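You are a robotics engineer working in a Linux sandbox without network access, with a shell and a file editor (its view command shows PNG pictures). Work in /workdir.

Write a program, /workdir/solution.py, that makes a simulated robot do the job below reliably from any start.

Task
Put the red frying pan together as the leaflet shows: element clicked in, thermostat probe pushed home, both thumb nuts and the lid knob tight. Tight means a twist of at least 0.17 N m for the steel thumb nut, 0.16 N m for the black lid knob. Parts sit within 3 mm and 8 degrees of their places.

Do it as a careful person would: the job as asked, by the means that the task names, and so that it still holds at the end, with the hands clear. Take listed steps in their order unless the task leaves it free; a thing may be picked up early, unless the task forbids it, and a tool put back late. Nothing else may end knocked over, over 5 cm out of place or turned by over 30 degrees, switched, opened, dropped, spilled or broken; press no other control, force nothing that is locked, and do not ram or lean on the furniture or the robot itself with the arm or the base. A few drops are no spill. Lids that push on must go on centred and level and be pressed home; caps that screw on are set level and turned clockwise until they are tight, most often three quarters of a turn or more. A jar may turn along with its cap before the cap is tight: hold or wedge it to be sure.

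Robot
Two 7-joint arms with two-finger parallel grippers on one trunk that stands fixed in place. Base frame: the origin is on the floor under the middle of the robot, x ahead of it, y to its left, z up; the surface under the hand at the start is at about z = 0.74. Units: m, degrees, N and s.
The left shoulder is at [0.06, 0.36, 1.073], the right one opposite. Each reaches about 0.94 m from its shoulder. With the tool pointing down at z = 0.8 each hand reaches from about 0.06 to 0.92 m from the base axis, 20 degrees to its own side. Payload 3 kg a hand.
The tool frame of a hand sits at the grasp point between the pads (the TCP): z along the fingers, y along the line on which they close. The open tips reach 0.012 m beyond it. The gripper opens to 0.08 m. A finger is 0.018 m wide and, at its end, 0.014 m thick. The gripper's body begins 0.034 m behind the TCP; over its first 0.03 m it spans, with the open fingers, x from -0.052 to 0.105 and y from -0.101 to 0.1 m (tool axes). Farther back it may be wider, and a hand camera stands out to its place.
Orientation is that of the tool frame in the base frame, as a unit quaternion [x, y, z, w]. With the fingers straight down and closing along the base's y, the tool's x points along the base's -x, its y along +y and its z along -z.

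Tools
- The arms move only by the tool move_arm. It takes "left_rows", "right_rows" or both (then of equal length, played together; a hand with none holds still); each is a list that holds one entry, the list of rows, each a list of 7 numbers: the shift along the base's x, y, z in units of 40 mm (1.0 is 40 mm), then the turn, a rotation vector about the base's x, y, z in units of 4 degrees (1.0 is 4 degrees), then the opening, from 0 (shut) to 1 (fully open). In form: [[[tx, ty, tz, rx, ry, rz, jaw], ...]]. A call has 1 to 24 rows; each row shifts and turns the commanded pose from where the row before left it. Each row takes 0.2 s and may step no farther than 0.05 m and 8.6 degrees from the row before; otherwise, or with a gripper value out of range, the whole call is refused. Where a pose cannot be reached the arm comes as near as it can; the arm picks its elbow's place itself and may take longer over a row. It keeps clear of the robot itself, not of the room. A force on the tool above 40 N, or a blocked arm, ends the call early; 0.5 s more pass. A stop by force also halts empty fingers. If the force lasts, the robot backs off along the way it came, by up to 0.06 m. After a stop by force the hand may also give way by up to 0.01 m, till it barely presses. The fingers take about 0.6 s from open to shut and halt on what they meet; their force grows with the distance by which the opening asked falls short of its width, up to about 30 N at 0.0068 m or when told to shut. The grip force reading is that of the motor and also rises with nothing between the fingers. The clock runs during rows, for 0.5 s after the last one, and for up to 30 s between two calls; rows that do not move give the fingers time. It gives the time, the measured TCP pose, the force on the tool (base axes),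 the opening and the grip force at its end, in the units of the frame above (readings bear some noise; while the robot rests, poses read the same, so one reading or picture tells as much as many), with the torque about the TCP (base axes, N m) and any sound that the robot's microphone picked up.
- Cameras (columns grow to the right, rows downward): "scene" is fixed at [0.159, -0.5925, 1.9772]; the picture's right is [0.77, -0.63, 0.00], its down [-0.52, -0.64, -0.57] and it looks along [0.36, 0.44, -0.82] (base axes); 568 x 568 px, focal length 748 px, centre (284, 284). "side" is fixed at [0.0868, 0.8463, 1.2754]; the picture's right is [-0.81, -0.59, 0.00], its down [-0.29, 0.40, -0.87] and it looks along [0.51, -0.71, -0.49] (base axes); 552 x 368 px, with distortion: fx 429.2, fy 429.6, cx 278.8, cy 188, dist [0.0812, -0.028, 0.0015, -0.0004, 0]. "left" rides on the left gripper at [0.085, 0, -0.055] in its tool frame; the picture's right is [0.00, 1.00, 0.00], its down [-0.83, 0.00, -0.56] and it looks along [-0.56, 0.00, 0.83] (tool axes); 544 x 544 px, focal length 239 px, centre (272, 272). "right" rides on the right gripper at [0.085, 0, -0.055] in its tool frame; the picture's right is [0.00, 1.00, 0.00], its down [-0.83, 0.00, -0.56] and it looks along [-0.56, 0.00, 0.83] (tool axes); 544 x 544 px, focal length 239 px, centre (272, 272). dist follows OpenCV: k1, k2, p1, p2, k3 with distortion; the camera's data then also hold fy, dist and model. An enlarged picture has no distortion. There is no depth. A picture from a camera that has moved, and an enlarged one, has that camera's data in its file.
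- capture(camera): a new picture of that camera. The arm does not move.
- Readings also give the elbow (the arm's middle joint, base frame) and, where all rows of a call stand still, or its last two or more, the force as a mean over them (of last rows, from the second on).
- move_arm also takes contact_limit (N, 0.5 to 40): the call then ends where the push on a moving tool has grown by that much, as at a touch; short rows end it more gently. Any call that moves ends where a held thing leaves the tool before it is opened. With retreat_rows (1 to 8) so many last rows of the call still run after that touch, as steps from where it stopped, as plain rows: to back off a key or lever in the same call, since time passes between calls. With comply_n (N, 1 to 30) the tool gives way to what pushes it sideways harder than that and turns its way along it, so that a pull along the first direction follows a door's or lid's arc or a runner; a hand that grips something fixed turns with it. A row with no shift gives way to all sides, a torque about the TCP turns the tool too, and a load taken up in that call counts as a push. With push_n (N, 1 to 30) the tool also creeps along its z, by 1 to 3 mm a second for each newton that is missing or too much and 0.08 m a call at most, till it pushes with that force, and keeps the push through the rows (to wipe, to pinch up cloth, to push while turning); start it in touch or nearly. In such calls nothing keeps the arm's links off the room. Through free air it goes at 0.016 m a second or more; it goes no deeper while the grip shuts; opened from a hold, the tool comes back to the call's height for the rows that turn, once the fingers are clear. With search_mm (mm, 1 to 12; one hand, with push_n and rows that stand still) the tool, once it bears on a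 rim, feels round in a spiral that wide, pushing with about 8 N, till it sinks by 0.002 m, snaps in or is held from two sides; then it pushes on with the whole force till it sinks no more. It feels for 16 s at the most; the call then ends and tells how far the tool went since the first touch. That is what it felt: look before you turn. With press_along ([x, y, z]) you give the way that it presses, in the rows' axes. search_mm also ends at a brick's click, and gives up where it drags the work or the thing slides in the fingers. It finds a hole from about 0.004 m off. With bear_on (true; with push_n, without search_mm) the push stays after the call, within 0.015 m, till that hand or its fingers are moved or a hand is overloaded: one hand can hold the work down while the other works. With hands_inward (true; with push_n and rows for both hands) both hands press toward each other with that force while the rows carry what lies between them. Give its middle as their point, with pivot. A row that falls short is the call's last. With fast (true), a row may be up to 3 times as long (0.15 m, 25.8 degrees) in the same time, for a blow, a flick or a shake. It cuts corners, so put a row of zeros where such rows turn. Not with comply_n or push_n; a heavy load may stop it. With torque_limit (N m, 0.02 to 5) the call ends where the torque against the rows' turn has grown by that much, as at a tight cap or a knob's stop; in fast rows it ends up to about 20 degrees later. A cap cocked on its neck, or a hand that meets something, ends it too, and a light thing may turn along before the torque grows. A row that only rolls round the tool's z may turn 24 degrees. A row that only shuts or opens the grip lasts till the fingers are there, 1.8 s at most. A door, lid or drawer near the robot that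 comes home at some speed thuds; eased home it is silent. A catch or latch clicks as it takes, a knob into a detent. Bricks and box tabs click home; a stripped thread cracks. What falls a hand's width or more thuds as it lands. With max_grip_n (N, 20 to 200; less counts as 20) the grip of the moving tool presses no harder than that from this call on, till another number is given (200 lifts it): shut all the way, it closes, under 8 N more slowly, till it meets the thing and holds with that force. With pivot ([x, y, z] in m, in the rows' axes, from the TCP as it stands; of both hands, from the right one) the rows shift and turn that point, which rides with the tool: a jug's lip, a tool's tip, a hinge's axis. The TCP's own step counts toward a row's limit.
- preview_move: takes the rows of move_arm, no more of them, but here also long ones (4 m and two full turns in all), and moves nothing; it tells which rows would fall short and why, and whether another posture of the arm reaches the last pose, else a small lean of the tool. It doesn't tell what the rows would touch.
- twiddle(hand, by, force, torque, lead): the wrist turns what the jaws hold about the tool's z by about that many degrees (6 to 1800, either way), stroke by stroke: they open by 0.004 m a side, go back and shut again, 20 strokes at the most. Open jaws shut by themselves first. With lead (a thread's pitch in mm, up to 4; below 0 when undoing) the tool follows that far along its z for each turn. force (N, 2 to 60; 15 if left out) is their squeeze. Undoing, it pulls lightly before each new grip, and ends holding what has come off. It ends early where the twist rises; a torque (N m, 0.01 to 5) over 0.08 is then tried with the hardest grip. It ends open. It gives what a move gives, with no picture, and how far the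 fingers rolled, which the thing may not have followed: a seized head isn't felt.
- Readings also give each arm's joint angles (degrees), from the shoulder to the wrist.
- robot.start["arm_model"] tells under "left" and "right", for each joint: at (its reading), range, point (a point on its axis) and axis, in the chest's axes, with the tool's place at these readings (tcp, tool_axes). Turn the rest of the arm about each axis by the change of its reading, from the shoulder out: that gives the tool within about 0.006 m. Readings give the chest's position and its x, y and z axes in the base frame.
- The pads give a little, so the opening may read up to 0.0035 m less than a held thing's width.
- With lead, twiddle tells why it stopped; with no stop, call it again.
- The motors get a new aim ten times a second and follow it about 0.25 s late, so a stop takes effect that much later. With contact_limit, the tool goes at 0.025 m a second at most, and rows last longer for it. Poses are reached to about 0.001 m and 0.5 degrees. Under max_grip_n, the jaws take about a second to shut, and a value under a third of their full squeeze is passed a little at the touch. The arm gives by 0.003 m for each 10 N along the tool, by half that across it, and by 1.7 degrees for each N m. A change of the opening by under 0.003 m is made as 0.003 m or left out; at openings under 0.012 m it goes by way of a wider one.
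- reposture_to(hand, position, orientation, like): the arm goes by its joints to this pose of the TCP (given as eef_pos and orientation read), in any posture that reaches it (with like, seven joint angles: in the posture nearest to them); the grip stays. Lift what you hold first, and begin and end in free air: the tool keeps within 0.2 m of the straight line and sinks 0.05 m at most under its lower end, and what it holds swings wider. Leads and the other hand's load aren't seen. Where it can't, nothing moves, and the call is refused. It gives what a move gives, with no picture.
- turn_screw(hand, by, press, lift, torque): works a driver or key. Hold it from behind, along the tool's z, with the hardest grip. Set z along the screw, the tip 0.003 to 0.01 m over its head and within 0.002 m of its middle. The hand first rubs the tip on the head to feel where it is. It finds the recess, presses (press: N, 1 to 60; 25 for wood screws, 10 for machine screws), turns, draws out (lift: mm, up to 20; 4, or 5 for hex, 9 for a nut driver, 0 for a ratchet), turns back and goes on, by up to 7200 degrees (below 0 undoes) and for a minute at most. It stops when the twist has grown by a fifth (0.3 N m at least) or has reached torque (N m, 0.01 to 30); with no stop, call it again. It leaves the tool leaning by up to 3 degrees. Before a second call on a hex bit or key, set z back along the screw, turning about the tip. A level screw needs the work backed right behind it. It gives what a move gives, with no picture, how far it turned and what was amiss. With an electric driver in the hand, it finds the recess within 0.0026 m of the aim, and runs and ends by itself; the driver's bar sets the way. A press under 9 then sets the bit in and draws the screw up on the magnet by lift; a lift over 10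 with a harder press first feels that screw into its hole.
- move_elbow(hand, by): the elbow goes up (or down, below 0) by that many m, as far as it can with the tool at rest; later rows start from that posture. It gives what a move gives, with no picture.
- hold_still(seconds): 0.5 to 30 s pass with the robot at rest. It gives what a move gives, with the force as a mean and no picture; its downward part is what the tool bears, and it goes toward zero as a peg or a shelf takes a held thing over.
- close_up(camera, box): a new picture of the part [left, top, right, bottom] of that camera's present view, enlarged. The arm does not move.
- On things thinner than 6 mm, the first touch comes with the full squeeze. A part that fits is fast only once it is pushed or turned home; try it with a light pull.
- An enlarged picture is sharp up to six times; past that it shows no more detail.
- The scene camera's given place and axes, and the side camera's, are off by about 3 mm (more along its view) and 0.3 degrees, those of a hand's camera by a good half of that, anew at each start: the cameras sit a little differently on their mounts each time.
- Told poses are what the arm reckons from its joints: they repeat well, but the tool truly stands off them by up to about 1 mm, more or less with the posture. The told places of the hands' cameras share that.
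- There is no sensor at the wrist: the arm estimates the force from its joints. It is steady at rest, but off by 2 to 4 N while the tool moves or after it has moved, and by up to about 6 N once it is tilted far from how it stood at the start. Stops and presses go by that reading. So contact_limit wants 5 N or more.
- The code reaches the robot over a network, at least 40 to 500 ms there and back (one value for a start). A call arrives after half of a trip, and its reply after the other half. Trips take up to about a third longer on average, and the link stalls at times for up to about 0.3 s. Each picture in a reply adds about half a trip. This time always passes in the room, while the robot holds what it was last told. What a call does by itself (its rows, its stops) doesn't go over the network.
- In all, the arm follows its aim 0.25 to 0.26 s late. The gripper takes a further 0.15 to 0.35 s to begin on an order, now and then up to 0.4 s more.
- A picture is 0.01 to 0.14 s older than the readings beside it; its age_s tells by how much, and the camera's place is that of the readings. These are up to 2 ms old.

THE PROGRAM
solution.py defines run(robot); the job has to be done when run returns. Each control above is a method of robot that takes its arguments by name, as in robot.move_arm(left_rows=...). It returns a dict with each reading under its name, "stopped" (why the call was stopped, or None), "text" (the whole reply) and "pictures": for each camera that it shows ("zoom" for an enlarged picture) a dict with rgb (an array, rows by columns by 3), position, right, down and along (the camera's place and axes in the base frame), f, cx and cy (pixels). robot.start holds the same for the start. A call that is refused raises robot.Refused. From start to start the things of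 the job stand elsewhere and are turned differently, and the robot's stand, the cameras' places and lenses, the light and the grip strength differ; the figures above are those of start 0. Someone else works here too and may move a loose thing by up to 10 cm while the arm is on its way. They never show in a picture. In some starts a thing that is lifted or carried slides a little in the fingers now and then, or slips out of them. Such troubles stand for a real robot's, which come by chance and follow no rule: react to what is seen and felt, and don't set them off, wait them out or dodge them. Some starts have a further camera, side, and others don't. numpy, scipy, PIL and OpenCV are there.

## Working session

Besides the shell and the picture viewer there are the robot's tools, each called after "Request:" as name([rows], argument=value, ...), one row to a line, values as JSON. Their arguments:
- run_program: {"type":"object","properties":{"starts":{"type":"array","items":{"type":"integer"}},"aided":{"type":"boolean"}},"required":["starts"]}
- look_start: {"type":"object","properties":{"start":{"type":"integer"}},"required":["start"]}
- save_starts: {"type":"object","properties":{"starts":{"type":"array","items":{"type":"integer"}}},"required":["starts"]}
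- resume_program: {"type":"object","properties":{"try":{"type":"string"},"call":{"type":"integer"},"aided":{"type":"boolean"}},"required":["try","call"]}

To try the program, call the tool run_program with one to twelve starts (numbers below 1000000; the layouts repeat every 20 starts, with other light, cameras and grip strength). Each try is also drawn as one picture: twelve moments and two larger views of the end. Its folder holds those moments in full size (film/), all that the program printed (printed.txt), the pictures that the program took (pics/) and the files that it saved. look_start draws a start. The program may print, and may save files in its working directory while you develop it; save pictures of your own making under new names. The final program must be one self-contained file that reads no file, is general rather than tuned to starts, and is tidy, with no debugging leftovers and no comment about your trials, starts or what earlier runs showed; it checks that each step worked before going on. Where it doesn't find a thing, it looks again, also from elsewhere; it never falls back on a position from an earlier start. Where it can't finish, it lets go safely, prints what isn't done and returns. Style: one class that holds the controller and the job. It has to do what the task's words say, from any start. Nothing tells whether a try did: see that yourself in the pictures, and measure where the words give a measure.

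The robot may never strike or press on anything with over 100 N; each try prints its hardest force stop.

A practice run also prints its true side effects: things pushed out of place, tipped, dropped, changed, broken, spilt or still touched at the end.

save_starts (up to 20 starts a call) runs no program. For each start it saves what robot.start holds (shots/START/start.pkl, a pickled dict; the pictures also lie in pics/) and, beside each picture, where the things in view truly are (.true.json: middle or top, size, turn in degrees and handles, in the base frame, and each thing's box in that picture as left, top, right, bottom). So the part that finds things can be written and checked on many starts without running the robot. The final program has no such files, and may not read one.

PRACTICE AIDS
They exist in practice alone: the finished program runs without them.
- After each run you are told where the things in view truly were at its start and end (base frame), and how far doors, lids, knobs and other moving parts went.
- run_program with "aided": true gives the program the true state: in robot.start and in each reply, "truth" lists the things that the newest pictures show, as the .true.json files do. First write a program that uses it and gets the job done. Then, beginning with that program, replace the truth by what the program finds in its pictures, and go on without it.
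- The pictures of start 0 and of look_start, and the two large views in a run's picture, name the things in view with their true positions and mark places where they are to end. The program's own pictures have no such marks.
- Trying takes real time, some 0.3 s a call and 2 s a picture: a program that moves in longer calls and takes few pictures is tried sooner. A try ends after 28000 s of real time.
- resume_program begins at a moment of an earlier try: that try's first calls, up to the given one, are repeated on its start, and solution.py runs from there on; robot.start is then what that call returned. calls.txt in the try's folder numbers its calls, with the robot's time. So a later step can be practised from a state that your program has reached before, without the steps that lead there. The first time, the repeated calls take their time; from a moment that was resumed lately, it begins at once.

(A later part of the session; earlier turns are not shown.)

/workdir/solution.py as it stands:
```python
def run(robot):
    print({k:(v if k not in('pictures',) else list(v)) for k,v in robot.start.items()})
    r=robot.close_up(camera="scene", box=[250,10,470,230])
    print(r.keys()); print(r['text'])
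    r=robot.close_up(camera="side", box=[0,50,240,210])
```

View /workdir/runs/002_start0/pics/001_zoom.png

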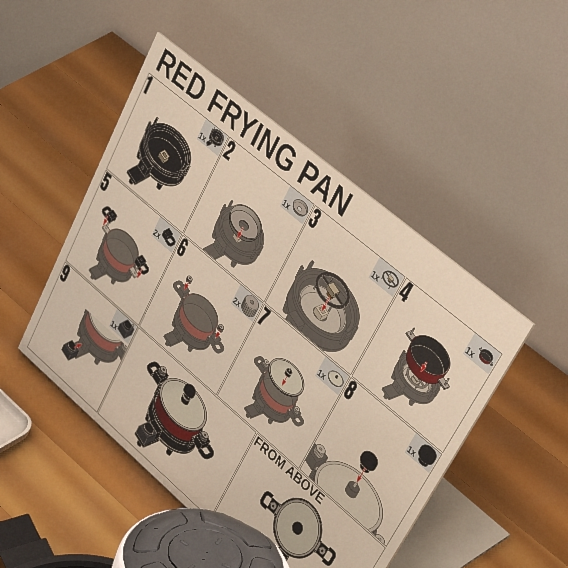

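View /workdir/runs/002_start0/pics/002_zoom.png

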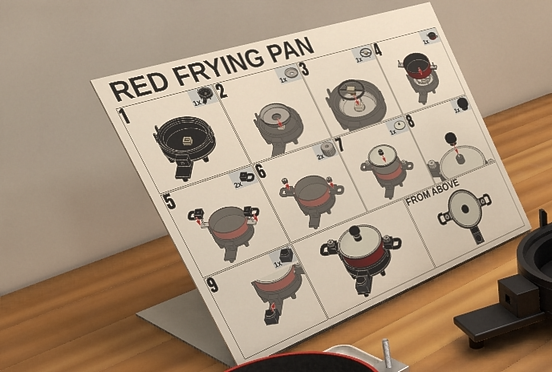

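```bash
cd /workdir; cat > /tmp/a.py <<'E'
import json,glob
for s in range(20):
    T={}
    for f in glob.glob(f'shots/{s}/pics/*.true.json'):
        for t in json.load(open(f))['things']:
            T[(t['name'],tuple(t['centre']))]=t
    print('---',s)
    for k,t in sorted(T.items()):
        print('  ',t['name'],t['centre'],t['size'],t['yaw'],t['tilt'],t['foot_top_z'])
E
python3 /tmp/a.py
```

```text
--- 0
   black lid knob [0.521, -0.357, 0.755] [0.04, 0.04, 0.03] -134.0 0 [0.74, 0.77]
   cream enamel tray [0.665, -0.21, 0.746] [0.27, 0.35, 0.012] -90.0 0 [0.74, 0.752]
   frying pan stand [0.706, 0.113, 0.783] [0.188, 0.263, 0.085] 162.0 0 [0.74, 0.825]
   grey thermostat probe [0.566, -0.219, 0.761] [0.044, 0.075, 0.034] 32.0 0 [0.744, 0.778]
   heating element [0.581, 0.375, 0.755] [0.099, 0.099, 0.023] -91.0 0 [0.744, 0.767]
   red pan [0.748, 0.449, 0.772] [0.25, 0.173, 0.056] -91.0 0 [0.744, 0.8]
   reflector dish [0.575, 0.508, 0.752] [0.133, 0.133, 0.017] -91.0 0 [0.744, 0.761]
   round glass lid [0.74, -0.248, 0.77] [0.175, 0.175, 0.052] -90.0 0 [0.744, 0.796]
   side handle [0.543, -0.124, 0.755] [0.07, 0.061, 0.026] -90.0 0 [0.742, 0.768]
   side handle [0.621, -0.124, 0.755] [0.07, 0.061, 0.026] -90.0 0 [0.742, 0.768]
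   steel thumb nut [0.705, -0.112, 0.751] [0.025, 0.025, 0.014] -90.0 0 [0.744, 0.758]
   steel thumb nut [0.785, -0.112, 0.751] [0.025, 0.025, 0.014] -90.0 0 [0.744, 0.758]
   white enamel tray [0.672, 0.45, 0.746] [0.27, 0.35, 0.012] -91.0 0 [0.74, 0.752]
--- 1
   black lid knob [0.37, -0.328, 0.759] [0.04, 0.04, 0.03] -88.0 0 [0.744, 0.774]
   cream enamel tray [0.51, -0.215, 0.746] [0.27, 0.35, 0.012] -90.0 0 [0.74, 0.752]
   frying pan leaflet [0.845, 0.18, 0.873] [0.42, 0.193, 0.265] -74.0 0 [0.74, 1.005]
   frying pan stand [0.494, 0.142, 0.783] [0.188, 0.263, 0.085] -105.0 0 [0.74, 0.825]
   grey thermostat probe [0.424, -0.241, 0.761] [0.044, 0.075, 0.034] 36.0 0 [0.744, 0.778]
   heating element [0.405, 0.369, 0.755] [0.099, 0.099, 0.023] -92.0 0 [0.744, 0.767]
   red pan [0.574, 0.439, 0.772] [0.25, 0.173, 0.056] -92.0 0 [0.744, 0.8]
   reflector dish [0.403, 0.502, 0.752] [0.133, 0.133, 0.017] -92.0 0 [0.744, 0.761]
   round glass lid [0.585, -0.253, 0.77] [0.175, 0.175, 0.052] -90.0 0 [0.744, 0.796]
   side handle [0.379, -0.133, 0.755] [0.07, 0.061, 0.026] 111.0 0 [0.742, 0.768]
   side handle [0.466, -0.129, 0.755] [0.07, 0.061, 0.026] -90.0 0 [0.742, 0.768]
   steel thumb nut [0.557, -0.044, 0.747] [0.025, 0.025, 0.014] -25.0 0 [0.74, 0.754]
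   steel thumb nut [0.795, -0.129, 0.747] [0.025, 0.025, 0.014] -44.0 0 [0.74, 0.754]
   white enamel tray [0.498, 0.442, 0.746] [0.27, 0.35, 0.012] -92.0 0 [0.74, 0.752]
--- 2
   black lid knob [0.506, -0.337, 0.759] [0.04, 0.04, 0.03] 22.0 0 [0.744, 0.774]
   cream enamel tray [0.615, -0.26, 0.746] [0.27, 0.35, 0.012] -90.0 0 [0.74, 0.752]
   frying pan leaflet [0.949, 0.114, 0.873] [0.42, 0.193, 0.265] -92.0 0 [0.74, 1.005]
   frying pan stand [0.612, 0.092, 0.783] [0.188, 0.263, 0.085] 77.0 0 [0.74, 0.825]
   grey thermostat probe [0.526, -0.275, 0.761] [0.044, 0.075, 0.034] -90.0 0 [0.744, 0.778]
   heating element [0.541, 0.294, 0.755] [0.099, 0.099, 0.023] -88.0 0 [0.744, 0.767]
   red pan [0.705, 0.377, 0.772] [0.25, 0.173, 0.056] -88.0 0 [0.744, 0.8]
   reflector dish [0.529, 0.426, 0.752] [0.133, 0.133, 0.017] -88.0 0 [0.744, 0.761]
   round glass lid [0.69, -0.298, 0.77] [0.175, 0.175, 0.052] -90.0 0 [0.744, 0.796]
   side handle [0.493, -0.174, 0.755] [0.07, 0.061, 0.026] -90.0 0 [0.742, 0.768]
   side handle [0.571, -0.174, 0.755] [0.07, 0.061, 0.026] -90.0 0 [0.742, 0.768]
   steel thumb nut [0.641, -0.15, 0.751] [0.025, 0.025, 0.014] 77.0 0 [0.744, 0.758]
   steel thumb nut [0.772, -0.148, 0.751] [0.025, 0.025, 0.014] -78.0 0 [0.744, 0.758]
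   white enamel tray [0.629, 0.374, 0.746] [0.27, 0.35, 0.012] -88.0 0 [0.74, 0.752]
--- 3
   black lid knob [0.453, -0.384, 0.759] [0.04, 0.04, 0.03] 23.0 0 [0.744, 0.774]
   cream enamel tray [0.556, -0.269, 0.746] [0.27, 0.35, 0.012] -92.0 0 [0.74, 0.752]
   frying pan leaflet [0.879, 0.087, 0.873] [0.42, 0.193, 0.265] -92.0 0 [0.74, 1.005]
   frying pan stand [0.593, 0.068, 0.783] [0.188, 0.263, 0.085] -99.0 0 [0.74, 0.825]
   grey thermostat probe [0.471, -0.285, 0.761] [0.044, 0.075, 0.034] -141.0 0 [0.744, 0.778]
   heating element [0.485, 0.318, 0.755] [0.099, 0.099, 0.023] -82.0 0 [0.744, 0.767]
   red pan [0.638, 0.418, 0.772] [0.25, 0.173, 0.056] -82.0 0 [0.744, 0.8]
   reflector dish [0.458, 0.448, 0.752] [0.133, 0.133, 0.017] -82.0 0 [0.744, 0.761]
   round glass lid [0.63, -0.31, 0.77] [0.175, 0.175, 0.052] -92.0 0 [0.744, 0.796]
   side handle [0.437, -0.179, 0.755] [0.07, 0.061, 0.026] -92.0 0 [0.742, 0.768]
   side handle [0.515, -0.182, 0.755] [0.07, 0.061, 0.026] -92.0 0 [0.742, 0.768]
   steel thumb nut [0.657, -0.093, 0.747] [0.025, 0.025, 0.014] -10.0 0 [0.74, 0.754]
   steel thumb nut [0.762, -0.217, 0.747] [0.025, 0.025, 0.014] -50.0 0 [0.74, 0.754]
   white enamel tray [0.563, 0.407, 0.746] [0.27, 0.35, 0.012] -82.0 0 [0.74, 0.752]
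--- 4
   black lid knob [0.428, -0.335, 0.759] [0.04, 0.04, 0.03] -73.0 0 [0.744, 0.774]
   cream enamel tray [0.515, -0.26, 0.746] [0.27, 0.35, 0.012] -90.0 0 [0.74, 0.752]
   frying pan leaflet [0.852, 0.085, 0.873] [0.42, 0.193, 0.265] -97.0 0 [0.74, 1.005]
   frying pan stand [0.458, 0.078, 0.783] [0.188, 0.263, 0.085] 179.0 0 [0.74, 0.825]
   grey thermostat probe [0.426, -0.275, 0.761] [0.044, 0.075, 0.034] -90.0 0 [0.744, 0.778]
   heating element [0.434, 0.295, 0.755] [0.099, 0.099, 0.023] -89.0 0 [0.744, 0.767]
   red pan [0.599, 0.376, 0.772] [0.25, 0.173, 0.056] -89.0 0 [0.744, 0.8]
   reflector dish [0.423, 0.427, 0.752] [0.133, 0.133, 0.017] -89.0 0 [0.744, 0.761]
   round glass lid [0.59, -0.298, 0.77] [0.175, 0.175, 0.052] -90.0 0 [0.744, 0.796]
   side handle [0.382, -0.162, 0.755] [0.07, 0.061, 0.026] 80.0 0 [0.742, 0.768]
   side handle [0.471, -0.174, 0.755] [0.07, 0.061, 0.026] -90.0 0 [0.742, 0.768]
   steel thumb nut [0.61, -0.074, 0.747] [0.025, 0.025, 0.014] 168.0 0 [0.74, 0.754]
   steel thumb nut [0.651, -0.182, 0.751] [0.025, 0.025, 0.014] 88.0 0 [0.744, 0.758]
   white enamel tray [0.523, 0.374, 0.746] [0.27, 0.35, 0.012] -89.0 0 [0.74, 0.752]
--- 5
   black lid knob [0.311, -0.324, 0.759] [0.04, 0.04, 0.03] 94.0 0 [0.744, 0.774]
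   cream enamel tray [0.464, -0.222, 0.746] [0.27, 0.35, 0.012] -89.0 0 [0.74, 0.752]
   frying pan leaflet [0.787, 0.08, 0.873] [0.42, 0.193, 0.265] -94.0 0 [0.74, 1.005]
   frying pan stand [0.45, 0.102, 0.783] [0.188, 0.263, 0.085] -100.0 0 [0.74, 0.825]
   grey thermostat probe [0.343, -0.24, 0.761] [0.044, 0.075, 0.034] 164.0 0 [0.744, 0.778]
   heating element [0.384, 0.345, 0.755] [0.099, 0.099, 0.023] -91.0 0 [0.744, 0.767]
   red pan [0.551, 0.419, 0.772] [0.25, 0.173, 0.056] -91.0 0 [0.744, 0.8]
   reflector dish [0.378, 0.479, 0.752] [0.133, 0.133, 0.017] -91.0 0 [0.744, 0.761]
   round glass lid [0.54, -0.26, 0.77] [0.175, 0.175, 0.052] -89.0 0 [0.744, 0.796]
   side handle [0.341, -0.138, 0.755] [0.07, 0.061, 0.026] -89.0 0 [0.742, 0.768]
   side handle [0.419, -0.137, 0.755] [0.07, 0.061, 0.026] -89.0 0 [0.742, 0.768]
   steel thumb nut [0.439, -0.047, 0.747] [0.025, 0.025, 0.014] 142.0 0 [0.74, 0.754]
   steel thumb nut [0.61, -0.059, 0.747] [0.025, 0.025, 0.014] 92.0 0 [0.74, 0.754]
   white enamel tray [0.475, 0.421, 0.746] [0.27, 0.35, 0.012] -91.0 0 [0.74, 0.752]
--- 6
   black lid knob [0.403, -0.209, 0.759] [0.04, 0.04, 0.03] -90.0 0 [0.744, 0.774]
   cream enamel tray [0.513, -0.113, 0.746] [0.27, 0.35, 0.012] -90.0 0 [0.74, 0.752]
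   frying pan leaflet [0.842, 0.137, 0.873] [0.42, 0.193, 0.265] -89.0 0 [0.74, 1.005]
   frying pan stand [0.509, 0.23, 0.783] [0.188, 0.263, 0.085] 85.0 0 [0.74, 0.825]
   grey thermostat probe [0.423, -0.129, 0.761] [0.044, 0.075, 0.034] -90.0 0 [0.744, 0.778]
   heating element [0.417, 0.468, 0.755] [0.099, 0.099, 0.023] -91.0 0 [0.744, 0.767]
   red pan [0.584, 0.542, 0.772] [0.25, 0.173, 0.056] -91.0 0 [0.744, 0.8]
   reflector dish [0.412, 0.602, 0.752] [0.133, 0.133, 0.017] -91.0 0 [0.744, 0.761]
   round glass lid [0.588, -0.151, 0.77] [0.175, 0.175, 0.052] -90.0 0 [0.744, 0.796]
   side handle [0.39, -0.029, 0.755] [0.07, 0.061, 0.026] -90.0 0 [0.742, 0.768]
   side handle [0.505, 0.068, 0.751] [0.07, 0.061, 0.026] -16.0 0 [0.738, 0.764]
   steel thumb nut [0.552, -0.015, 0.751] [0.025, 0.025, 0.014] -90.0 0 [0.744, 0.758]
   steel thumb nut [0.632, -0.015, 0.751] [0.025, 0.025, 0.014] -90.0 0 [0.744, 0.758]
   white enamel tray [0.508, 0.543, 0.746] [0.27, 0.35, 0.012] -91.0 0 [0.74, 0.752]
--- 7
   black lid knob [0.419, -0.328, 0.759] [0.04, 0.04, 0.03] -115.0 0 [0.744, 0.774]
   cream enamel tray [0.515, -0.21, 0.746] [0.27, 0.35, 0.012] -90.0 0 [0.74, 0.752]
   frying pan leaflet [0.828, 0.124, 0.873] [0.42, 0.193, 0.265] -91.0 0 [0.74, 1.005]
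   frying pan stand [0.497, 0.13, 0.783] [0.188, 0.263, 0.085] -133.0 0 [0.74, 0.825]
   grey thermostat probe [0.426, -0.225, 0.761] [0.044, 0.075, 0.034] -90.0 0 [0.744, 0.778]
   heating element [0.429, 0.388, 0.755] [0.099, 0.099, 0.023] -92.0 0 [0.744, 0.767]
   red pan [0.598, 0.458, 0.772] [0.25, 0.173, 0.056] -92.0 0 [0.744, 0.8]
   reflector dish [0.427, 0.521, 0.752] [0.133, 0.133, 0.017] -92.0 0 [0.744, 0.761]
   round glass lid [0.59, -0.248, 0.77] [0.175, 0.175, 0.052] -90.0 0 [0.744, 0.796]
   side handle [0.393, -0.124, 0.755] [0.07, 0.061, 0.026] -90.0 0 [0.742, 0.768]
   side handle [0.471, -0.124, 0.755] [0.07, 0.061, 0.026] -90.0 0 [0.742, 0.768]
   steel thumb nut [0.554, -0.091, 0.751] [0.025, 0.025, 0.014] 105.0 0 [0.744, 0.758]
   steel thumb nut [0.75, -0.194, 0.747] [0.025, 0.025, 0.014] -105.0 0 [0.74, 0.754]
   white enamel tray [0.522, 0.461, 0.746] [0.27, 0.35, 0.012] -92.0 0 [0.74, 0.752]
--- 8
   black lid knob [0.313, -0.275, 0.759] [0.04, 0.04, 0.03] 26.0 0 [0.744, 0.774]
   cream enamel tray [0.458, -0.162, 0.746] [0.27, 0.35, 0.012] -90.0 0 [0.74, 0.752]
   frying pan leaflet [0.793, 0.253, 0.873] [0.42, 0.193, 0.265] -81.0 0 [0.74, 1.005]
   frying pan stand [0.455, 0.177, 0.783] [0.188, 0.263, 0.085] -86.0 0 [0.74, 0.825]
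   grey thermostat probe [0.369, -0.177, 0.761] [0.044, 0.075, 0.034] -90.0 0 [0.744, 0.778]
   heating element [0.373, 0.428, 0.755] [0.099, 0.099, 0.023] -87.0 0 [0.744, 0.767]
   red pan [0.536, 0.512, 0.772] [0.25, 0.173, 0.056] -87.0 0 [0.744, 0.8]
   reflector dish [0.359, 0.56, 0.752] [0.133, 0.133, 0.017] -87.0 0 [0.744, 0.761]
   round glass lid [0.533, -0.2, 0.77] [0.175, 0.175, 0.052] -90.0 0 [0.744, 0.796]
   side handle [0.336, -0.077, 0.755] [0.07, 0.061, 0.026] -90.0 0 [0.742, 0.768]
   side handle [0.414, -0.076, 0.755] [0.07, 0.061, 0.026] -90.0 0 [0.742, 0.768]
   steel thumb nut [0.531, 0.014, 0.747] [0.025, 0.025, 0.014] -91.0 0 [0.74, 0.754]
   steel thumb nut [0.662, -0.144, 0.747] [0.025, 0.025, 0.014] 45.0 0 [0.74, 0.754]
   white enamel tray [0.46, 0.509, 0.746] [0.27, 0.35, 0.012] -87.0 0 [0.74, 0.752]
--- 9
   black lid knob [0.366, -0.372, 0.759] [0.04, 0.04, 0.03] 96.0 0 [0.744, 0.774]
   cream enamel tray [0.52, -0.266, 0.746] [0.27, 0.35, 0.012] -91.0 0 [0.74, 0.752]
   frying pan leaflet [0.845, 0.157, 0.873] [0.42, 0.193, 0.265] -80.0 0 [0.74, 1.005]
   frying pan stand [0.524, 0.077, 0.783] [0.188, 0.263, 0.085] -91.0 0 [0.74, 0.825]
   grey thermostat probe [0.392, -0.289, 0.761] [0.044, 0.075, 0.034] 105.0 0 [0.744, 0.778]
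   heating element [0.416, 0.287, 0.755] [0.099, 0.099, 0.023] -95.0 0 [0.744, 0.767]
   red pan [0.588, 0.351, 0.772] [0.25, 0.173, 0.056] -95.0 0 [0.744, 0.8]
   reflector dish [0.419, 0.42, 0.752] [0.133, 0.133, 0.017] -95.0 0 [0.744, 0.761]
   round glass lid [0.594, -0.306, 0.77] [0.175, 0.175, 0.052] -91.0 0 [0.744, 0.796]
   side handle [0.399, -0.178, 0.755] [0.07, 0.061, 0.026] -91.0 0 [0.742, 0.768]
   side handle [0.477, -0.18, 0.755] [0.07, 0.061, 0.026] -91.0 0 [0.742, 0.768]
   steel thumb nut [0.575, -0.086, 0.747] [0.025, 0.025, 0.014] 45.0 0 [0.74, 0.754]
   steel thumb nut [0.741, -0.203, 0.747] [0.025, 0.025, 0.014] 167.0 0 [0.74, 0.754]
   white enamel tray [0.512, 0.357, 0.746] [0.27, 0.35, 0.012] -95.0 0 [0.74, 0.752]
--- 10
   black lid knob [0.454, -0.373, 0.759] [0.04, 0.04, 0.03] -52.0 0 [0.744, 0.774]
   cream enamel tray [0.565, -0.26, 0.746] [0.27, 0.35, 0.012] -90.0 0 [0.74, 0.752]
   frying pan leaflet [0.881, 0.106, 0.873] [0.42, 0.193, 0.265] -86.0 0 [0.74, 1.005]
   frying pan stand [0.573, 0.067, 0.783] [0.188, 0.263, 0.085] -95.0 0 [0.74, 0.825]
   grey thermostat probe [0.492, -0.283, 0.761] [0.044, 0.075, 0.034] -74.0 0 [0.744, 0.778]
   heating element [0.463, 0.304, 0.755] [0.099, 0.099, 0.023] -89.0 0 [0.744, 0.767]
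   red pan [0.627, 0.385, 0.772] [0.25, 0.173, 0.056] -89.0 0 [0.744, 0.8]
   reflector dish [0.452, 0.437, 0.752] [0.133, 0.133, 0.017] -89.0 0 [0.744, 0.761]
   round glass lid [0.64, -0.298, 0.77] [0.175, 0.175, 0.052] -90.0 0 [0.744, 0.796]
   side handle [0.443, -0.174, 0.755] [0.07, 0.061, 0.026] -90.0 0 [0.742, 0.768]
   side handle [0.521, -0.174, 0.755] [0.07, 0.061, 0.026] -90.0 0 [0.742, 0.768]
   steel thumb nut [0.593, -0.169, 0.751] [0.025, 0.025, 0.014] -162.0 0 [0.744, 0.758]
   steel thumb nut [0.695, -0.144, 0.751] [0.025, 0.025, 0.014] 75.0 0 [0.744, 0.758]
   white enamel tray [0.551, 0.383, 0.746] [0.27, 0.35, 0.012] -89.0 0 [0.74, 0.752]
--- 11
   black lid knob [0.318, -0.407, 0.755] [0.04, 0.04, 0.03] 158.0 0 [0.74, 0.77]
   cream enamel tray [0.465, -0.26, 0.746] [0.27, 0.35, 0.012] -90.0 0 [0.74, 0.752]
   frying pan leaflet [0.784, 0.055, 0.873] [0.42, 0.193, 0.265] -84.0 0 [0.74, 1.005]
   frying pan stand [0.492, 0.058, 0.783] [0.188, 0.263, 0.085] -88.0 0 [0.74, 0.825]
   grey thermostat probe [0.356, -0.272, 0.761] [0.044, 0.075, 0.034] -114.0 0 [0.744, 0.778]
   heating element [0.367, 0.318, 0.755] [0.099, 0.099, 0.023] -95.0 0 [0.744, 0.767]
   red pan [0.539, 0.38, 0.772] [0.25, 0.173, 0.056] -95.0 0 [0.744, 0.8]
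   reflector dish [0.371, 0.451, 0.752] [0.133, 0.133, 0.017] -95.0 0 [0.744, 0.761]
   round glass lid [0.54, -0.298, 0.77] [0.175, 0.175, 0.052] -90.0 0 [0.744, 0.796]
   side handle [0.343, -0.174, 0.755] [0.07, 0.061, 0.026] -90.0 0 [0.742, 0.768]
   side handle [0.421, -0.174, 0.755] [0.07, 0.061, 0.026] -90.0 0 [0.742, 0.768]
   steel thumb nut [0.512, -0.076, 0.747] [0.025, 0.025, 0.014] -177.0 0 [0.74, 0.754]
   steel thumb nut [0.603, -0.109, 0.747] [0.025, 0.025, 0.014] -15.0 0 [0.74, 0.754]
   white enamel tray [0.463, 0.387, 0.746] [0.27, 0.35, 0.012] -95.0 0 [0.74, 0.752]
--- 12
   black lid knob [0.326, -0.398, 0.759] [0.04, 0.04, 0.03] -11.0 0 [0.744, 0.774]
   cream enamel tray [0.465, -0.31, 0.746] [0.27, 0.35, 0.012] -90.0 0 [0.74, 0.752]
   frying pan stand [0.492, -0.01, 0.783] [0.188, 0.263, 0.085] -84.0 0 [0.74, 0.825]
   grey thermostat probe [0.353, -0.324, 0.761] [0.044, 0.075, 0.034] -68.0 0 [0.744, 0.778]
   heating element [0.388, 0.279, 0.755] [0.099, 0.099, 0.023] -91.0 0 [0.744, 0.767]
   red pan [0.556, 0.352, 0.772] [0.25, 0.173, 0.056] -91.0 0 [0.744, 0.8]
   reflector dish [0.383, 0.412, 0.752] [0.133, 0.133, 0.017] -91.0 0 [0.744, 0.761]
   round glass lid [0.54, -0.348, 0.77] [0.175, 0.175, 0.052] -90.0 0 [0.744, 0.796]
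   side handle [0.333, -0.219, 0.755] [0.07, 0.061, 0.026] 85.0 0 [0.742, 0.768]
   side handle [0.421, -0.224, 0.755] [0.07, 0.061, 0.026] -90.0 0 [0.742, 0.768]
   steel thumb nut [0.528, -0.219, 0.751] [0.025, 0.025, 0.014] 86.0 0 [0.744, 0.758]
   steel thumb nut [0.585, -0.212, 0.751] [0.025, 0.025, 0.014] -90.0 0 [0.744, 0.758]
   white enamel tray [0.48, 0.354, 0.746] [0.27, 0.35, 0.012] -91.0 0 [0.74, 0.752]
--- 13
   black lid knob [0.322, -0.357, 0.755] [0.04, 0.04, 0.03] -31.0 0 [0.74, 0.77]
   cream enamel tray [0.465, -0.21, 0.746] [0.27, 0.35, 0.012] -90.0 0 [0.74, 0.752]
   frying pan leaflet [0.796, 0.141, 0.873] [0.42, 0.193, 0.265] -93.0 0 [0.74, 1.005]
   frying pan stand [0.506, 0.147, 0.783] [0.188, 0.263, 0.085] 83.0 0 [0.74, 0.825]
   grey thermostat probe [0.391, -0.272, 0.761] [0.044, 0.075, 0.034] -161.0 0 [0.744, 0.778]
   heating element [0.37, 0.371, 0.755] [0.099, 0.099, 0.023] -97.0 0 [0.744, 0.767]
   red pan [0.543, 0.429, 0.772] [0.25, 0.173, 0.056] -97.0 0 [0.744, 0.8]
   reflector dish [0.377, 0.505, 0.752] [0.133, 0.133, 0.017] -97.0 0 [0.744, 0.761]
   round glass lid [0.54, -0.248, 0.77] [0.175, 0.175, 0.052] -90.0 0 [0.744, 0.796]
   side handle [0.343, -0.124, 0.755] [0.07, 0.061, 0.026] -90.0 0 [0.742, 0.768]
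   side handle [0.421, -0.124, 0.755] [0.07, 0.061, 0.026] -90.0 0 [0.742, 0.768]
   steel thumb nut [0.518, -0.026, 0.747] [0.025, 0.025, 0.014] 72.0 0 [0.74, 0.754]
   steel thumb nut [0.583, -0.054, 0.747] [0.025, 0.025, 0.014] -124.0 0 [0.74, 0.754]
   white enamel tray [0.468, 0.438, 0.746] [0.27, 0.35, 0.012] -97.0 0 [0.74, 0.752]
--- 14
   black lid knob [0.368, -0.194, 0.759] [0.04, 0.04, 0.03] -128.0 0 [0.744, 0.774]
   cream enamel tray [0.465, -0.11, 0.746] [0.27, 0.35, 0.012] -90.0 0 [0.74, 0.752]
   frying pan leaflet [0.803, 0.196, 0.873] [0.42, 0.193, 0.265] -94.0 0 [0.74, 1.005]
   frying pan stand [0.474, 0.224, 0.783] [0.188, 0.263, 0.085] -87.0 0 [0.74, 0.825]
   grey thermostat probe [0.376, -0.125, 0.761] [0.044, 0.075, 0.034] -90.0 0 [0.744, 0.778]
   heating element [0.364, 0.435, 0.755] [0.099, 0.099, 0.023] -91.0 0 [0.744, 0.767]
   red pan [0.532, 0.508, 0.772] [0.25, 0.173, 0.056] -91.0 0 [0.744, 0.8]
   reflector dish [0.359, 0.568, 0.752] [0.133, 0.133, 0.017] -91.0 0 [0.744, 0.761]
   round glass lid [0.54, -0.148, 0.77] [0.175, 0.175, 0.052] -90.0 0 [0.744, 0.796]
   side handle [0.343, -0.024, 0.755] [0.07, 0.061, 0.026] -90.0 0 [0.742, 0.768]
   side handle [0.421, -0.024, 0.755] [0.07, 0.061, 0.026] -90.0 0 [0.742, 0.768]
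   steel thumb nut [0.421, 0.063, 0.747] [0.025, 0.025, 0.014] 14.0 0 [0.74, 0.754]
   steel thumb nut [0.676, -0.088, 0.747] [0.025, 0.025, 0.014] 86.0 0 [0.74, 0.754]
   white enamel tray [0.456, 0.51, 0.746] [0.27, 0.35, 0.012] -91.0 0 [0.74, 0.752]
--- 15
   black lid knob [0.31, -0.206, 0.759] [0.04, 0.04, 0.03] -65.0 0 [0.744, 0.774]
   cream enamel tray [0.465, -0.11, 0.746] [0.27, 0.35, 0.012] -90.0 0 [0.74, 0.752]
   frying pan leaflet [0.802, 0.231, 0.873] [0.42, 0.193, 0.265] -90.0 0 [0.74, 1.005]
   frying pan stand [0.435, 0.235, 0.783] [0.188, 0.263, 0.085] -126.0 0 [0.74, 0.825]
   grey thermostat probe [0.403, -0.119, 0.761] [0.044, 0.075, 0.034] -163.0 0 [0.744, 0.778]
   heating element [0.36, 0.47, 0.755] [0.099, 0.099, 0.023] -92.0 0 [0.744, 0.767]
   red pan [0.529, 0.542, 0.772] [0.25, 0.173, 0.056] -92.0 0 [0.744, 0.8]
   reflector dish [0.356, 0.604, 0.752] [0.133, 0.133, 0.017] -92.0 0 [0.744, 0.761]
   round glass lid [0.54, -0.148, 0.77] [0.175, 0.175, 0.052] -90.0 0 [0.744, 0.796]
   side handle [0.343, -0.024, 0.755] [0.07, 0.061, 0.026] -90.0 0 [0.742, 0.768]
   side handle [0.421, -0.024, 0.755] [0.07, 0.061, 0.026] -90.0 0 [0.742, 0.768]
   steel thumb nut [0.505, 0.001, 0.751] [0.025, 0.025, 0.014] -44.0 0 [0.744, 0.758]
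   steel thumb nut [0.611, -0.004, 0.751] [0.025, 0.025, 0.014] -159.0 0 [0.744, 0.758]
   white enamel tray [0.453, 0.545, 0.746] [0.27, 0.35, 0.012] -92.0 0 [0.74, 0.752]
--- 16
   black lid knob [0.359, -0.357, 0.755] [0.04, 0.04, 0.03] -156.0 0 [0.74, 0.77]
   cream enamel tray [0.515, -0.21, 0.746] [0.27, 0.35, 0.012] -90.0 0 [0.74, 0.752]
   frying pan leaflet [0.839, 0.192, 0.873] [0.42, 0.193, 0.265] -88.0 0 [0.74, 1.005]
   frying pan stand [0.507, 0.083, 0.783] [0.188, 0.263, 0.085] -92.0 0 [0.74, 0.825]
   grey thermostat probe [0.454, -0.268, 0.761] [0.044, 0.075, 0.034] -178.0 0 [0.744, 0.778]
   heating element [0.415, 0.36, 0.755] [0.099, 0.099, 0.023] -88.0 0 [0.744, 0.767]
   red pan [0.579, 0.442, 0.772] [0.25, 0.173, 0.056] -88.0 0 [0.744, 0.8]
   reflector dish [0.403, 0.493, 0.752] [0.133, 0.133, 0.017] -88.0 0 [0.744, 0.761]
   round glass lid [0.59, -0.248, 0.77] [0.175, 0.175, 0.052] -90.0 0 [0.744, 0.796]
   side handle [0.393, -0.124, 0.755] [0.07, 0.061, 0.026] -90.0 0 [0.742, 0.768]
   side handle [0.471, -0.124, 0.755] [0.07, 0.061, 0.026] -90.0 0 [0.742, 0.768]
   steel thumb nut [0.513, 0.253, 0.747] [0.025, 0.025, 0.014] -177.0 0 [0.74, 0.754]
   steel thumb nut [0.711, -0.142, 0.747] [0.025, 0.025, 0.014] -31.0 0 [0.74, 0.754]
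   white enamel tray [0.503, 0.44, 0.746] [0.27, 0.35, 0.012] -88.0 0 [0.74, 0.752]
--- 17
   black lid knob [0.355, -0.292, 0.759] [0.04, 0.04, 0.03] 124.0 0 [0.744, 0.774]
   cream enamel tray [0.48, -0.215, 0.746] [0.27, 0.35, 0.012] -90.0 0 [0.74, 0.752]
   frying pan leaflet [0.784, 0.168, 0.873] [0.42, 0.193, 0.265] -90.0 0 [0.74, 1.005]
   frying pan stand [0.451, 0.089, 0.783] [0.188, 0.263, 0.085] -84.0 0 [0.74, 0.825]
   grey thermostat probe [0.39, -0.23, 0.761] [0.044, 0.075, 0.034] -90.0 0 [0.744, 0.778]
   heating element [0.378, 0.339, 0.755] [0.099, 0.099, 0.023] -88.0 0 [0.744, 0.767]
   red pan [0.541, 0.421, 0.772] [0.25, 0.173, 0.056] -88.0 0 [0.744, 0.8]
   reflector dish [0.366, 0.472, 0.752] [0.133, 0.133, 0.017] -88.0 0 [0.744, 0.761]
   round glass lid [0.555, -0.253, 0.77] [0.175, 0.175, 0.052] -90.0 0 [0.744, 0.796]
   side handle [0.358, -0.129, 0.755] [0.07, 0.061, 0.026] -90.0 0 [0.742, 0.768]
   side handle [0.436, -0.129, 0.755] [0.07, 0.061, 0.026] -90.0 0 [0.742, 0.768]
   steel thumb nut [0.463, -0.052, 0.747] [0.025, 0.025, 0.014] 37.0 0 [0.74, 0.754]
   steel thumb nut [0.6, -0.117, 0.751] [0.025, 0.025, 0.014] -90.0 0 [0.744, 0.758]
   white enamel tray [0.465, 0.419, 0.746] [0.27, 0.35, 0.012] -88.0 0 [0.74, 0.752]
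--- 18
   black lid knob [0.58, -0.376, 0.759] [0.04, 0.04, 0.03] -152.0 0 [0.744, 0.774]
   cream enamel tray [0.715, -0.26, 0.746] [0.27, 0.35, 0.012] -90.0 0 [0.74, 0.752]
   frying pan stand [0.746, 0.079, 0.783] [0.188, 0.263, 0.085] -89.0 0 [0.74, 0.825]
   grey thermostat probe [0.596, -0.257, 0.761] [0.044, 0.075, 0.034] 83.0 0 [0.744, 0.778]
   heating element [0.625, 0.283, 0.755] [0.099, 0.099, 0.023] -90.0 0 [0.744, 0.767]
   red pan [0.791, 0.36, 0.772] [0.25, 0.173, 0.056] -90.0 0 [0.744, 0.8]
   reflector dish [0.617, 0.416, 0.752] [0.133, 0.133, 0.017] -90.0 0 [0.744, 0.761]
   round glass lid [0.79, -0.298, 0.77] [0.175, 0.175, 0.052] -90.0 0 [0.744, 0.796]
   side handle [0.593, -0.174, 0.755] [0.07, 0.061, 0.026] -90.0 0 [0.742, 0.768]
   side handle [0.671, -0.174, 0.755] [0.07, 0.061, 0.026] -90.0 0 [0.742, 0.768]
   steel thumb nut [0.675, -0.092, 0.747] [0.025, 0.025, 0.014] -131.0 0 [0.74, 0.754]
   steel thumb nut [0.818, -0.112, 0.747] [0.025, 0.025, 0.014] -38.0 0 [0.74, 0.754]
   white enamel tray [0.715, 0.36, 0.746] [0.27, 0.35, 0.012] -90.0 0 [0.74, 0.752]
--- 19
   black lid knob [0.438, -0.416, 0.759] [0.04, 0.04, 0.03] -47.0 0 [0.744, 0.774]
   cream enamel tray [0.565, -0.31, 0.746] [0.27, 0.35, 0.012] -90.0 0 [0.74, 0.752]
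   frying pan leaflet [0.893, 0.069, 0.873] [0.42, 0.193, 0.265] -93.0 0 [0.74, 1.005]
   frying pan stand [0.581, 0.024, 0.783] [0.188, 0.263, 0.085] -157.0 0 [0.74, 0.825]
   grey thermostat probe [0.476, -0.325, 0.761] [0.044, 0.075, 0.034] -90.0 0 [0.744, 0.778]
   heating element [0.483, 0.266, 0.755] [0.099, 0.099, 0.023] -88.0 0 [0.744, 0.767]
   red pan [0.645, 0.35, 0.772] [0.25, 0.173, 0.056] -88.0 0 [0.744, 0.8]
   reflector dish [0.469, 0.398, 0.752] [0.133, 0.133, 0.017] -88.0 0 [0.744, 0.761]
   round glass lid [0.64, -0.348, 0.77] [0.175, 0.175, 0.052] -90.0 0 [0.744, 0.796]
   side handle [0.443, -0.224, 0.755] [0.07, 0.061, 0.026] -90.0 0 [0.742, 0.768]
   side handle [0.521, -0.224, 0.755] [0.07, 0.061, 0.026] -90.0 0 [0.742, 0.768]
   steel thumb nut [0.631, -0.197, 0.751] [0.025, 0.025, 0.014] 178.0 0 [0.744, 0.758]
   steel thumb nut [0.744, -0.163, 0.747] [0.025, 0.025, 0.014] -171.0 0 [0.74, 0.754]
   white enamel tray [0.569, 0.346, 0.746] [0.27, 0.35, 0.012] -88.0 0 [0.74, 0.752]
```

```bash
cd /workdir; cat > /tmp/m.py <<'E'
import cv2,numpy as np,pickle
for part in range(2):
    ims=[]
    for s in range(part*10,part*10+10):
        d=pickle.load(open(f'shots/{s}/start.pkl','rb'))
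        if part==0 and s==0: print(d.keys(), d['pictures']['scene'].keys())
        print(s,{k:(v['rgb'].shape,v['f'],v['position']) for k,v in d['pictures'].items() if k in('scene','side','left')}, d['left_eef_pos'],d['right_eef_pos'],d['chest position'])
        im=d['pictures']['scene']['rgb'][:,:,::-1]
        im=cv2.resize(im,(400,400)); cv2.putText(im,str(s),(5,20),0,0.7,(0,255,255),2)
        ims.append(im)
    cv2.imwrite(f'/tmp/ov{part}.png',np.vstack([np.hstack(ims[:5]),np.hstack(ims[5:])]))
E
python3 /tmp/m.py
```

```text
dict_keys(['stopped', 'text', 'time_s', 'left_eef_pos', 'left_orientation', 'left_ft_force', 'left_wrist_torque', 'left_grip_width', 'left_finger_force', 'left_joint angles', 'left_elbow', 'right_eef_pos', 'right_orientation', 'right_ft_force', 'right_wrist_torque', 'right_grip_width', 'right_finger_force', 'right_joint angles', 'right_elbow', 'chest position', 'chest axes', 'pictures', 'arm_model']) dict_keys(['position', 'right', 'down', 'along', 'f', 'cx', 'cy', 'age_s', 'rgb'])
0 {'scene': ((568, 568, 3), 747.6, array([ 0.159 , -0.5925,  1.9772])), 'left': ((544, 544, 3), 239.4, array([0.4159, 0.2117, 1.1035])), 'side': ((368, 552, 3), 429.2, array([0.0868, 0.8463, 1.2754]))} [0.5006, 0.2121, 1.0486] [0.5222, -0.2275, 1.0561] [0.0001, 0.0001, 1.0731]
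1 {'scene': ((568, 568, 3), 702.8, array([0.098 , 1.0173, 1.8271])), 'left': ((544, 544, 3), 239.4, array([0.4102, 0.1727, 1.1273])), 'side': ((368, 552, 3), 459.1, array([ 0.3062, -0.8217,  1.1725]))} [0.4957, 0.1726, 1.0726] [0.6082, -0.3292, 1.0343] [-0.0, 0.0001, 1.073]
2 {'scene': ((568, 568, 3), 780.3, array([0.2374, 1.0254, 1.7731])), 'left': ((544, 544, 3), 239.4, array([0.5719, 0.2103, 1.1253])), 'side': ((368, 552, 3), 427.2, array([0.2628, 0.9478, 1.1758]))} [0.657, 0.2108, 1.0706] [0.5367, -0.2643, 1.0396] [-0.0001, -0.0002, 1.073]
3 {'scene': ((568, 568, 3), 599.4, array([0.0671, 0.7761, 1.4838])), 'left': ((544, 544, 3), 239.4, array([0.5751, 0.1524, 1.1482])), 'side': ((368, 552, 3), 448.5, array([ 0.0216, -0.7504,  1.2155]))} [0.6602, 0.1529, 1.0931] [0.5962, -0.2914, 1.0483] [0.0001, 0.0002, 1.073]
4 {'scene': ((568, 568, 3), 545.8, array([0.1277, 0.7596, 1.5006])), 'left': ((544, 544, 3), 239.4, array([0.4892, 0.1473, 1.1607])), 'side': ((368, 552, 3), 466.5, array([ 0.0099, -0.7261,  1.252 ]))} [0.5742, 0.1478, 1.1059] [0.4671, -0.2718, 1.1003] [-0.0001, -0.0, 1.073]
5 {'scene': ((568, 568, 3), 780.3, array([0.1722, 1.213 , 1.6149])), 'left': ((544, 544, 3), 239.4, array([0.4164, 0.1824, 1.0894])), 'side': ((368, 552, 3), 492.5, array([ 7.0000e-04, -1.1126e+00,  1.2903e+00]))} [0.5008, 0.1819, 1.0344] [0.5532, -0.2882, 1.1115] [0.0002, -0.0, 1.0729]
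6 {'scene': ((568, 568, 3), 590.7, array([ 0.336 , -0.6213,  1.4287])), 'left': ((544, 544, 3), 239.4, array([0.426 , 0.3953, 1.1036])), 'side': ((368, 552, 3), 429.6, array([0.0504, 1.0757, 1.1633]))} [0.5113, 0.3946, 1.049] [0.6416, -0.1085, 1.0825] [-0.0, 0.0001, 1.0731]
7 {'scene': ((568, 568, 3), 780.3, array([-0.1637,  1.0623,  1.6129])), 'left': ((544, 544, 3), 239.4, array([0.5285, 0.2168, 1.1606])), 'side': ((368, 552, 3), 433.4, array([ 0.0182, -0.6871,  1.2443]))} [0.6141, 0.2168, 1.1059] [0.4888, -0.2224, 1.0252] [-0.0001, -0.0, 1.0729]
8 {'scene': ((568, 568, 3), 780.3, array([ 0.2298, -0.9543,  1.6076])), 'left': ((544, 544, 3), 239.4, array([0.3854, 0.2035, 1.0953])), 'side': ((368, 552, 3), 417.9, array([0.0644, 1.0154, 1.2647]))} [0.4704, 0.2037, 1.0403] [0.5497, -0.2359, 1.0438] [-0.0001, -0.0001, 1.0729]
9 {'scene': ((568, 568, 3), 599.4, array([ 0.0221, -0.678 ,  1.3906])), 'left': ((544, 544, 3), 239.4, array([0.5406, 0.1573, 1.0768])), 'side': ((368, 552, 3), 492.5, array([ 0.0117, -1.5622,  1.3086]))} [0.6259, 0.1578, 1.0221] [0.587, -0.3507, 1.1054] [0.0001, -0.0001, 1.073]
10 {'scene': ((568, 568, 3), 559.3, array([0.0704, 0.7384, 1.4519])), 'left': ((544, 544, 3), 239.4, array([0.4659, 0.1738, 1.1401])), 'side': ((368, 552, 3), 427.4, array([ 0.3358, -0.8406,  1.2401]))} [0.5511, 0.1733, 1.0851] [0.5104, -0.3429, 1.076] [0.0001, 0.0, 1.073]
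11 {'scene': ((568, 568, 3), 552.4, array([0.0753, 0.8095, 1.437 ])), 'left': ((544, 544, 3), 239.4, array([0.5492, 0.1814, 1.107 ])), 'side': ((368, 552, 3), 463.7, array([ 0.3055, -0.9006,  1.128 ]))} [0.6341, 0.1819, 1.0523] [0.454, -0.3103, 1.0703] [0.0001, 0.0001, 1.073]
12 {'scene': ((568, 568, 3), 570.6, array([0.1618, 0.6612, 1.6466])), 'left': ((544, 544, 3), 239.4, array([0.322 , 0.0533, 1.1123])), 'side': ((368, 552, 3), 422.3, array([ 0.1951, -0.8864,  1.2523]))} [0.4071, 0.053, 1.0576] [0.4816, -0.302, 1.0531] [-0.0, -0.0001, 1.073]
13 {'scene': ((568, 568, 3), 598.2, array([ 0.0064, -0.6336,  1.4348])), 'left': ((544, 544, 3), 239.4, array([0.5196, 0.3037, 1.0914])), 'side': ((368, 552, 3), 354.4, array([0.0802, 0.9277, 1.3198]))} [0.6042, 0.3034, 1.0365] [0.4858, -0.2518, 1.1023] [-0.0001, -0.0001, 1.073]
14 {'scene': ((568, 568, 3), 626.3, array([0.0113, 0.9058, 1.4384])), 'left': ((544, 544, 3), 239.4, array([0.3512, 0.2835, 1.0736])), 'side': ((368, 552, 3), 492.5, array([0.1573, 1.4469, 1.2229]))} [0.4367, 0.2831, 1.0189] [0.5731, -0.1397, 1.0539] [-0.0001, -0.0001, 1.0729]
15 {'scene': ((568, 568, 3), 516.2, array([0.0139, 0.7555, 1.6299])), 'left': ((544, 544, 3), 239.4, array([0.3844, 0.2606, 1.0838])), 'side': ((368, 552, 3), 402.4, array([ 0.1131, -0.6392,  1.2585]))} [0.4691, 0.2611, 1.0288] [0.6625, -0.1115, 1.075] [-0.0, 0.0001, 1.0729]
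16 {'scene': ((568, 568, 3), 581.9, array([0.409 , 0.7971, 1.5997])), 'left': ((544, 544, 3), 239.4, array([0.542 , 0.2609, 1.1078])), 'side': ((368, 552, 3), 492.5, array([ 0.1442, -1.1232,  1.3275]))} [0.6266, 0.261, 1.0532] [0.5265, -0.2479, 1.1103] [-0.0, 0.0, 1.0731]
17 {'scene': ((568, 568, 3), 574.8, array([0.1237, 0.8534, 1.4881])), 'left': ((544, 544, 3), 239.4, array([0.5392, 0.2507, 1.143 ])), 'side': ((368, 552, 3), 492.5, array([ 0.1963, -1.1464,  1.3132]))} [0.6249, 0.2508, 1.0884] [0.5588, -0.323, 1.016] [0.0001, 0.0001, 1.0731]
18 {'scene': ((568, 568, 3), 576.5, array([0.8939, 0.7403, 1.5305])), 'left': ((544, 544, 3), 239.4, array([0.4554, 0.1785, 1.1422])), 'side': ((368, 552, 3), 390.0, array([0.2181, 0.796 , 1.2699]))} [0.5398, 0.1784, 1.0876] [0.5918, -0.2865, 1.0099] [0.0003, -0.0, 1.0732]
19 {'scene': ((568, 568, 3), 675.5, array([0.1834, 0.7117, 1.5358])), 'left': ((544, 544, 3), 239.4, array([0.5122, 0.1602, 1.0645])), 'side': ((368, 552, 3), 409.0, array([ 0.1786, -0.8241,  1.2986]))} [0.5971, 0.16, 1.0099] [0.5429, -0.4408, 1.0181] [-0.0001, -0.0001, 1.073]
```

View /tmp/ov0.png

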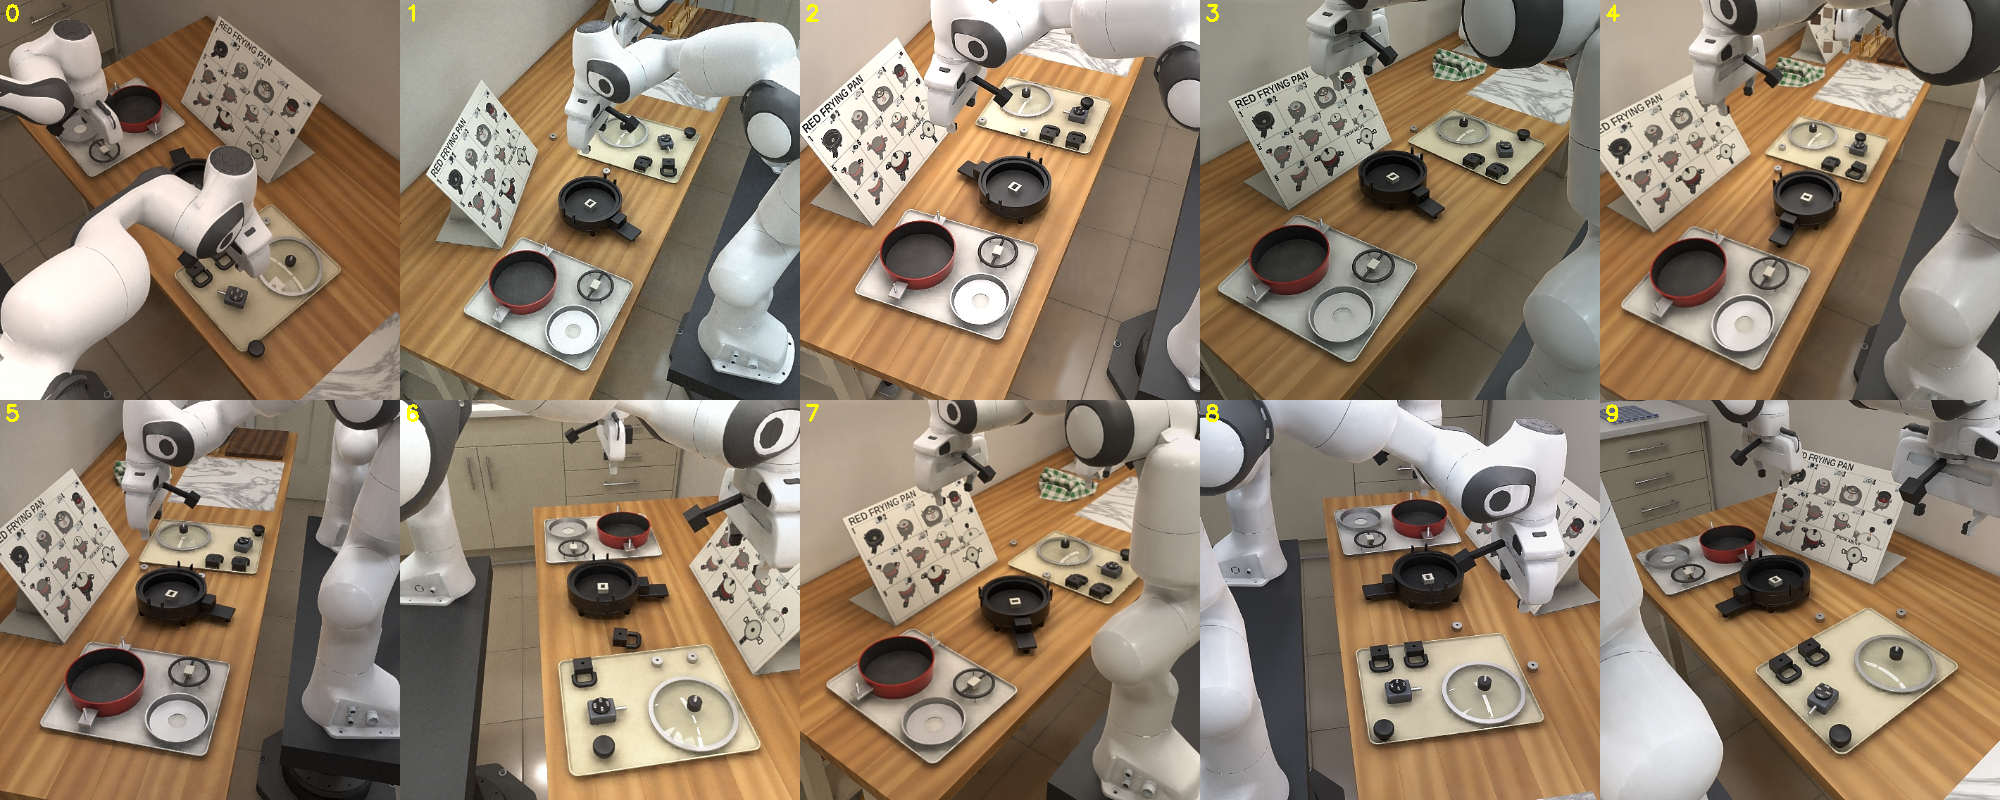

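```bash
mkdir -p /workdir/dev; cd /workdir; cat > dev/base.py <<'E'
import numpy as np, cv2, time, pickle
from scipy.spatial.transform import Rotation as Rot

def down(yaw):
    return Rot.from_euler('z', yaw, degrees=True).as_matrix() @ np.diag([-1.,1,-1])

class B:
    def __init__(s, robot):
        s.r=robot; s.last=robot.start
        s.jaw={h:min(1.0,robot.start[h+'_grip_width']/0.08) for h in('left','right')}
    def pos(s,h): return np.array(s.last[h+'_eef_pos'])
    def rot(s,h): return Rot.from_quat(s.last[h+'_orientation']).as_matrix()
    def truth(s,name,i=0):
        return [t for t in s.r.start['truth'] if name in t['name']][i]
    def move(s,h,p=None,R=None,jaw=None,step=0.045,dstep=8,n=None,**kw):
        p0,R0=s.pos(h),s.rot(h)
        p=p0 if p is None else np.array(p,float); R=R0 if R is None else R
        if jaw is not None: s.jaw[h]=jaw
        rv=Rot.from_matrix(R@R0.T).as_rotvec(degrees=True); d=p-p0
        n=n or max(1,int(np.ceil(max(np.linalg.norm(d)/step,np.linalg.norm(rv)/dstep))))
        row=[*(d/n/0.04),*(rv/n/4),s.jaw[h]]
        row=[float(x) for x in row]
        while n>0:
            k=min(n,24); n-=k
            s.last=s.r.move_arm(**{h+'_rows':[[row]*k]},**kw)
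            if s.last['stopped']: print('STOP',s.last['stopped']); break
        return s.last
    def campose(s,target,dist,yaw,pitch):
        "tool pose so that camera looks at target; pitch = angle of the view from straight down toward heading yaw"
        R=Rot.from_euler('z',yaw,degrees=True).as_matrix()@Rot.from_euler('y',-(pitch-34.2),degrees=True).as_matrix()@np.diag([-1.,1,-1])
        al=R@np.array([-0.5622,0,0.827])
        c=np.array(target)-al*dist
        return c-R@np.array([0.085,0,-0.055]),R
    def zoom(s,cam,pic,P,half):
        d=np.array(P)-pic['position']; z=d@pic['along']
        u=pic['cx']+pic['f']*(d@pic['right'])/z; v=pic['cy']+pic['f']*(d@pic['down'])/z
        hp=max(46,half*pic['f']/z); H,W=pic['rgb'].shape[:2]
        hp=min(hp,H/2)
        u=np.clip(u,hp,W-hp); v=np.clip(v,hp,H-hp)
        return s.r.close_up(camera=cam,box=[int(u-hp),int(v-hp),int(u-hp)+int(2*hp),int(v-hp)+int(2*hp)])['pictures']['zoom']
E
cat dev/base.py > solution.py; cat >> solution.py <<'E'
def run(robot):
    b=B(robot); t=time.time()
    print([m for m in dir(robot) if not m.startswith('_')])
    L=b.truth('leaflet'); c=np.array(L['centre'])
    p,R=b.campose(c+[-0.02,0,0],0.36,L['yaw']+90,55)
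    print(p)
    r=b.move('left',p,R); print(r['text'],list(r['pictures']),time.time()-t)
    pic=robot.capture(camera='left')['pictures']['left']
    for y in (150,230,310):
        for x in (110,215,320):
            robot.close_up(camera='left',box=[x,y,x+115,y+115])
    print(time.time()-t)
E
```

```text
(no output)
```

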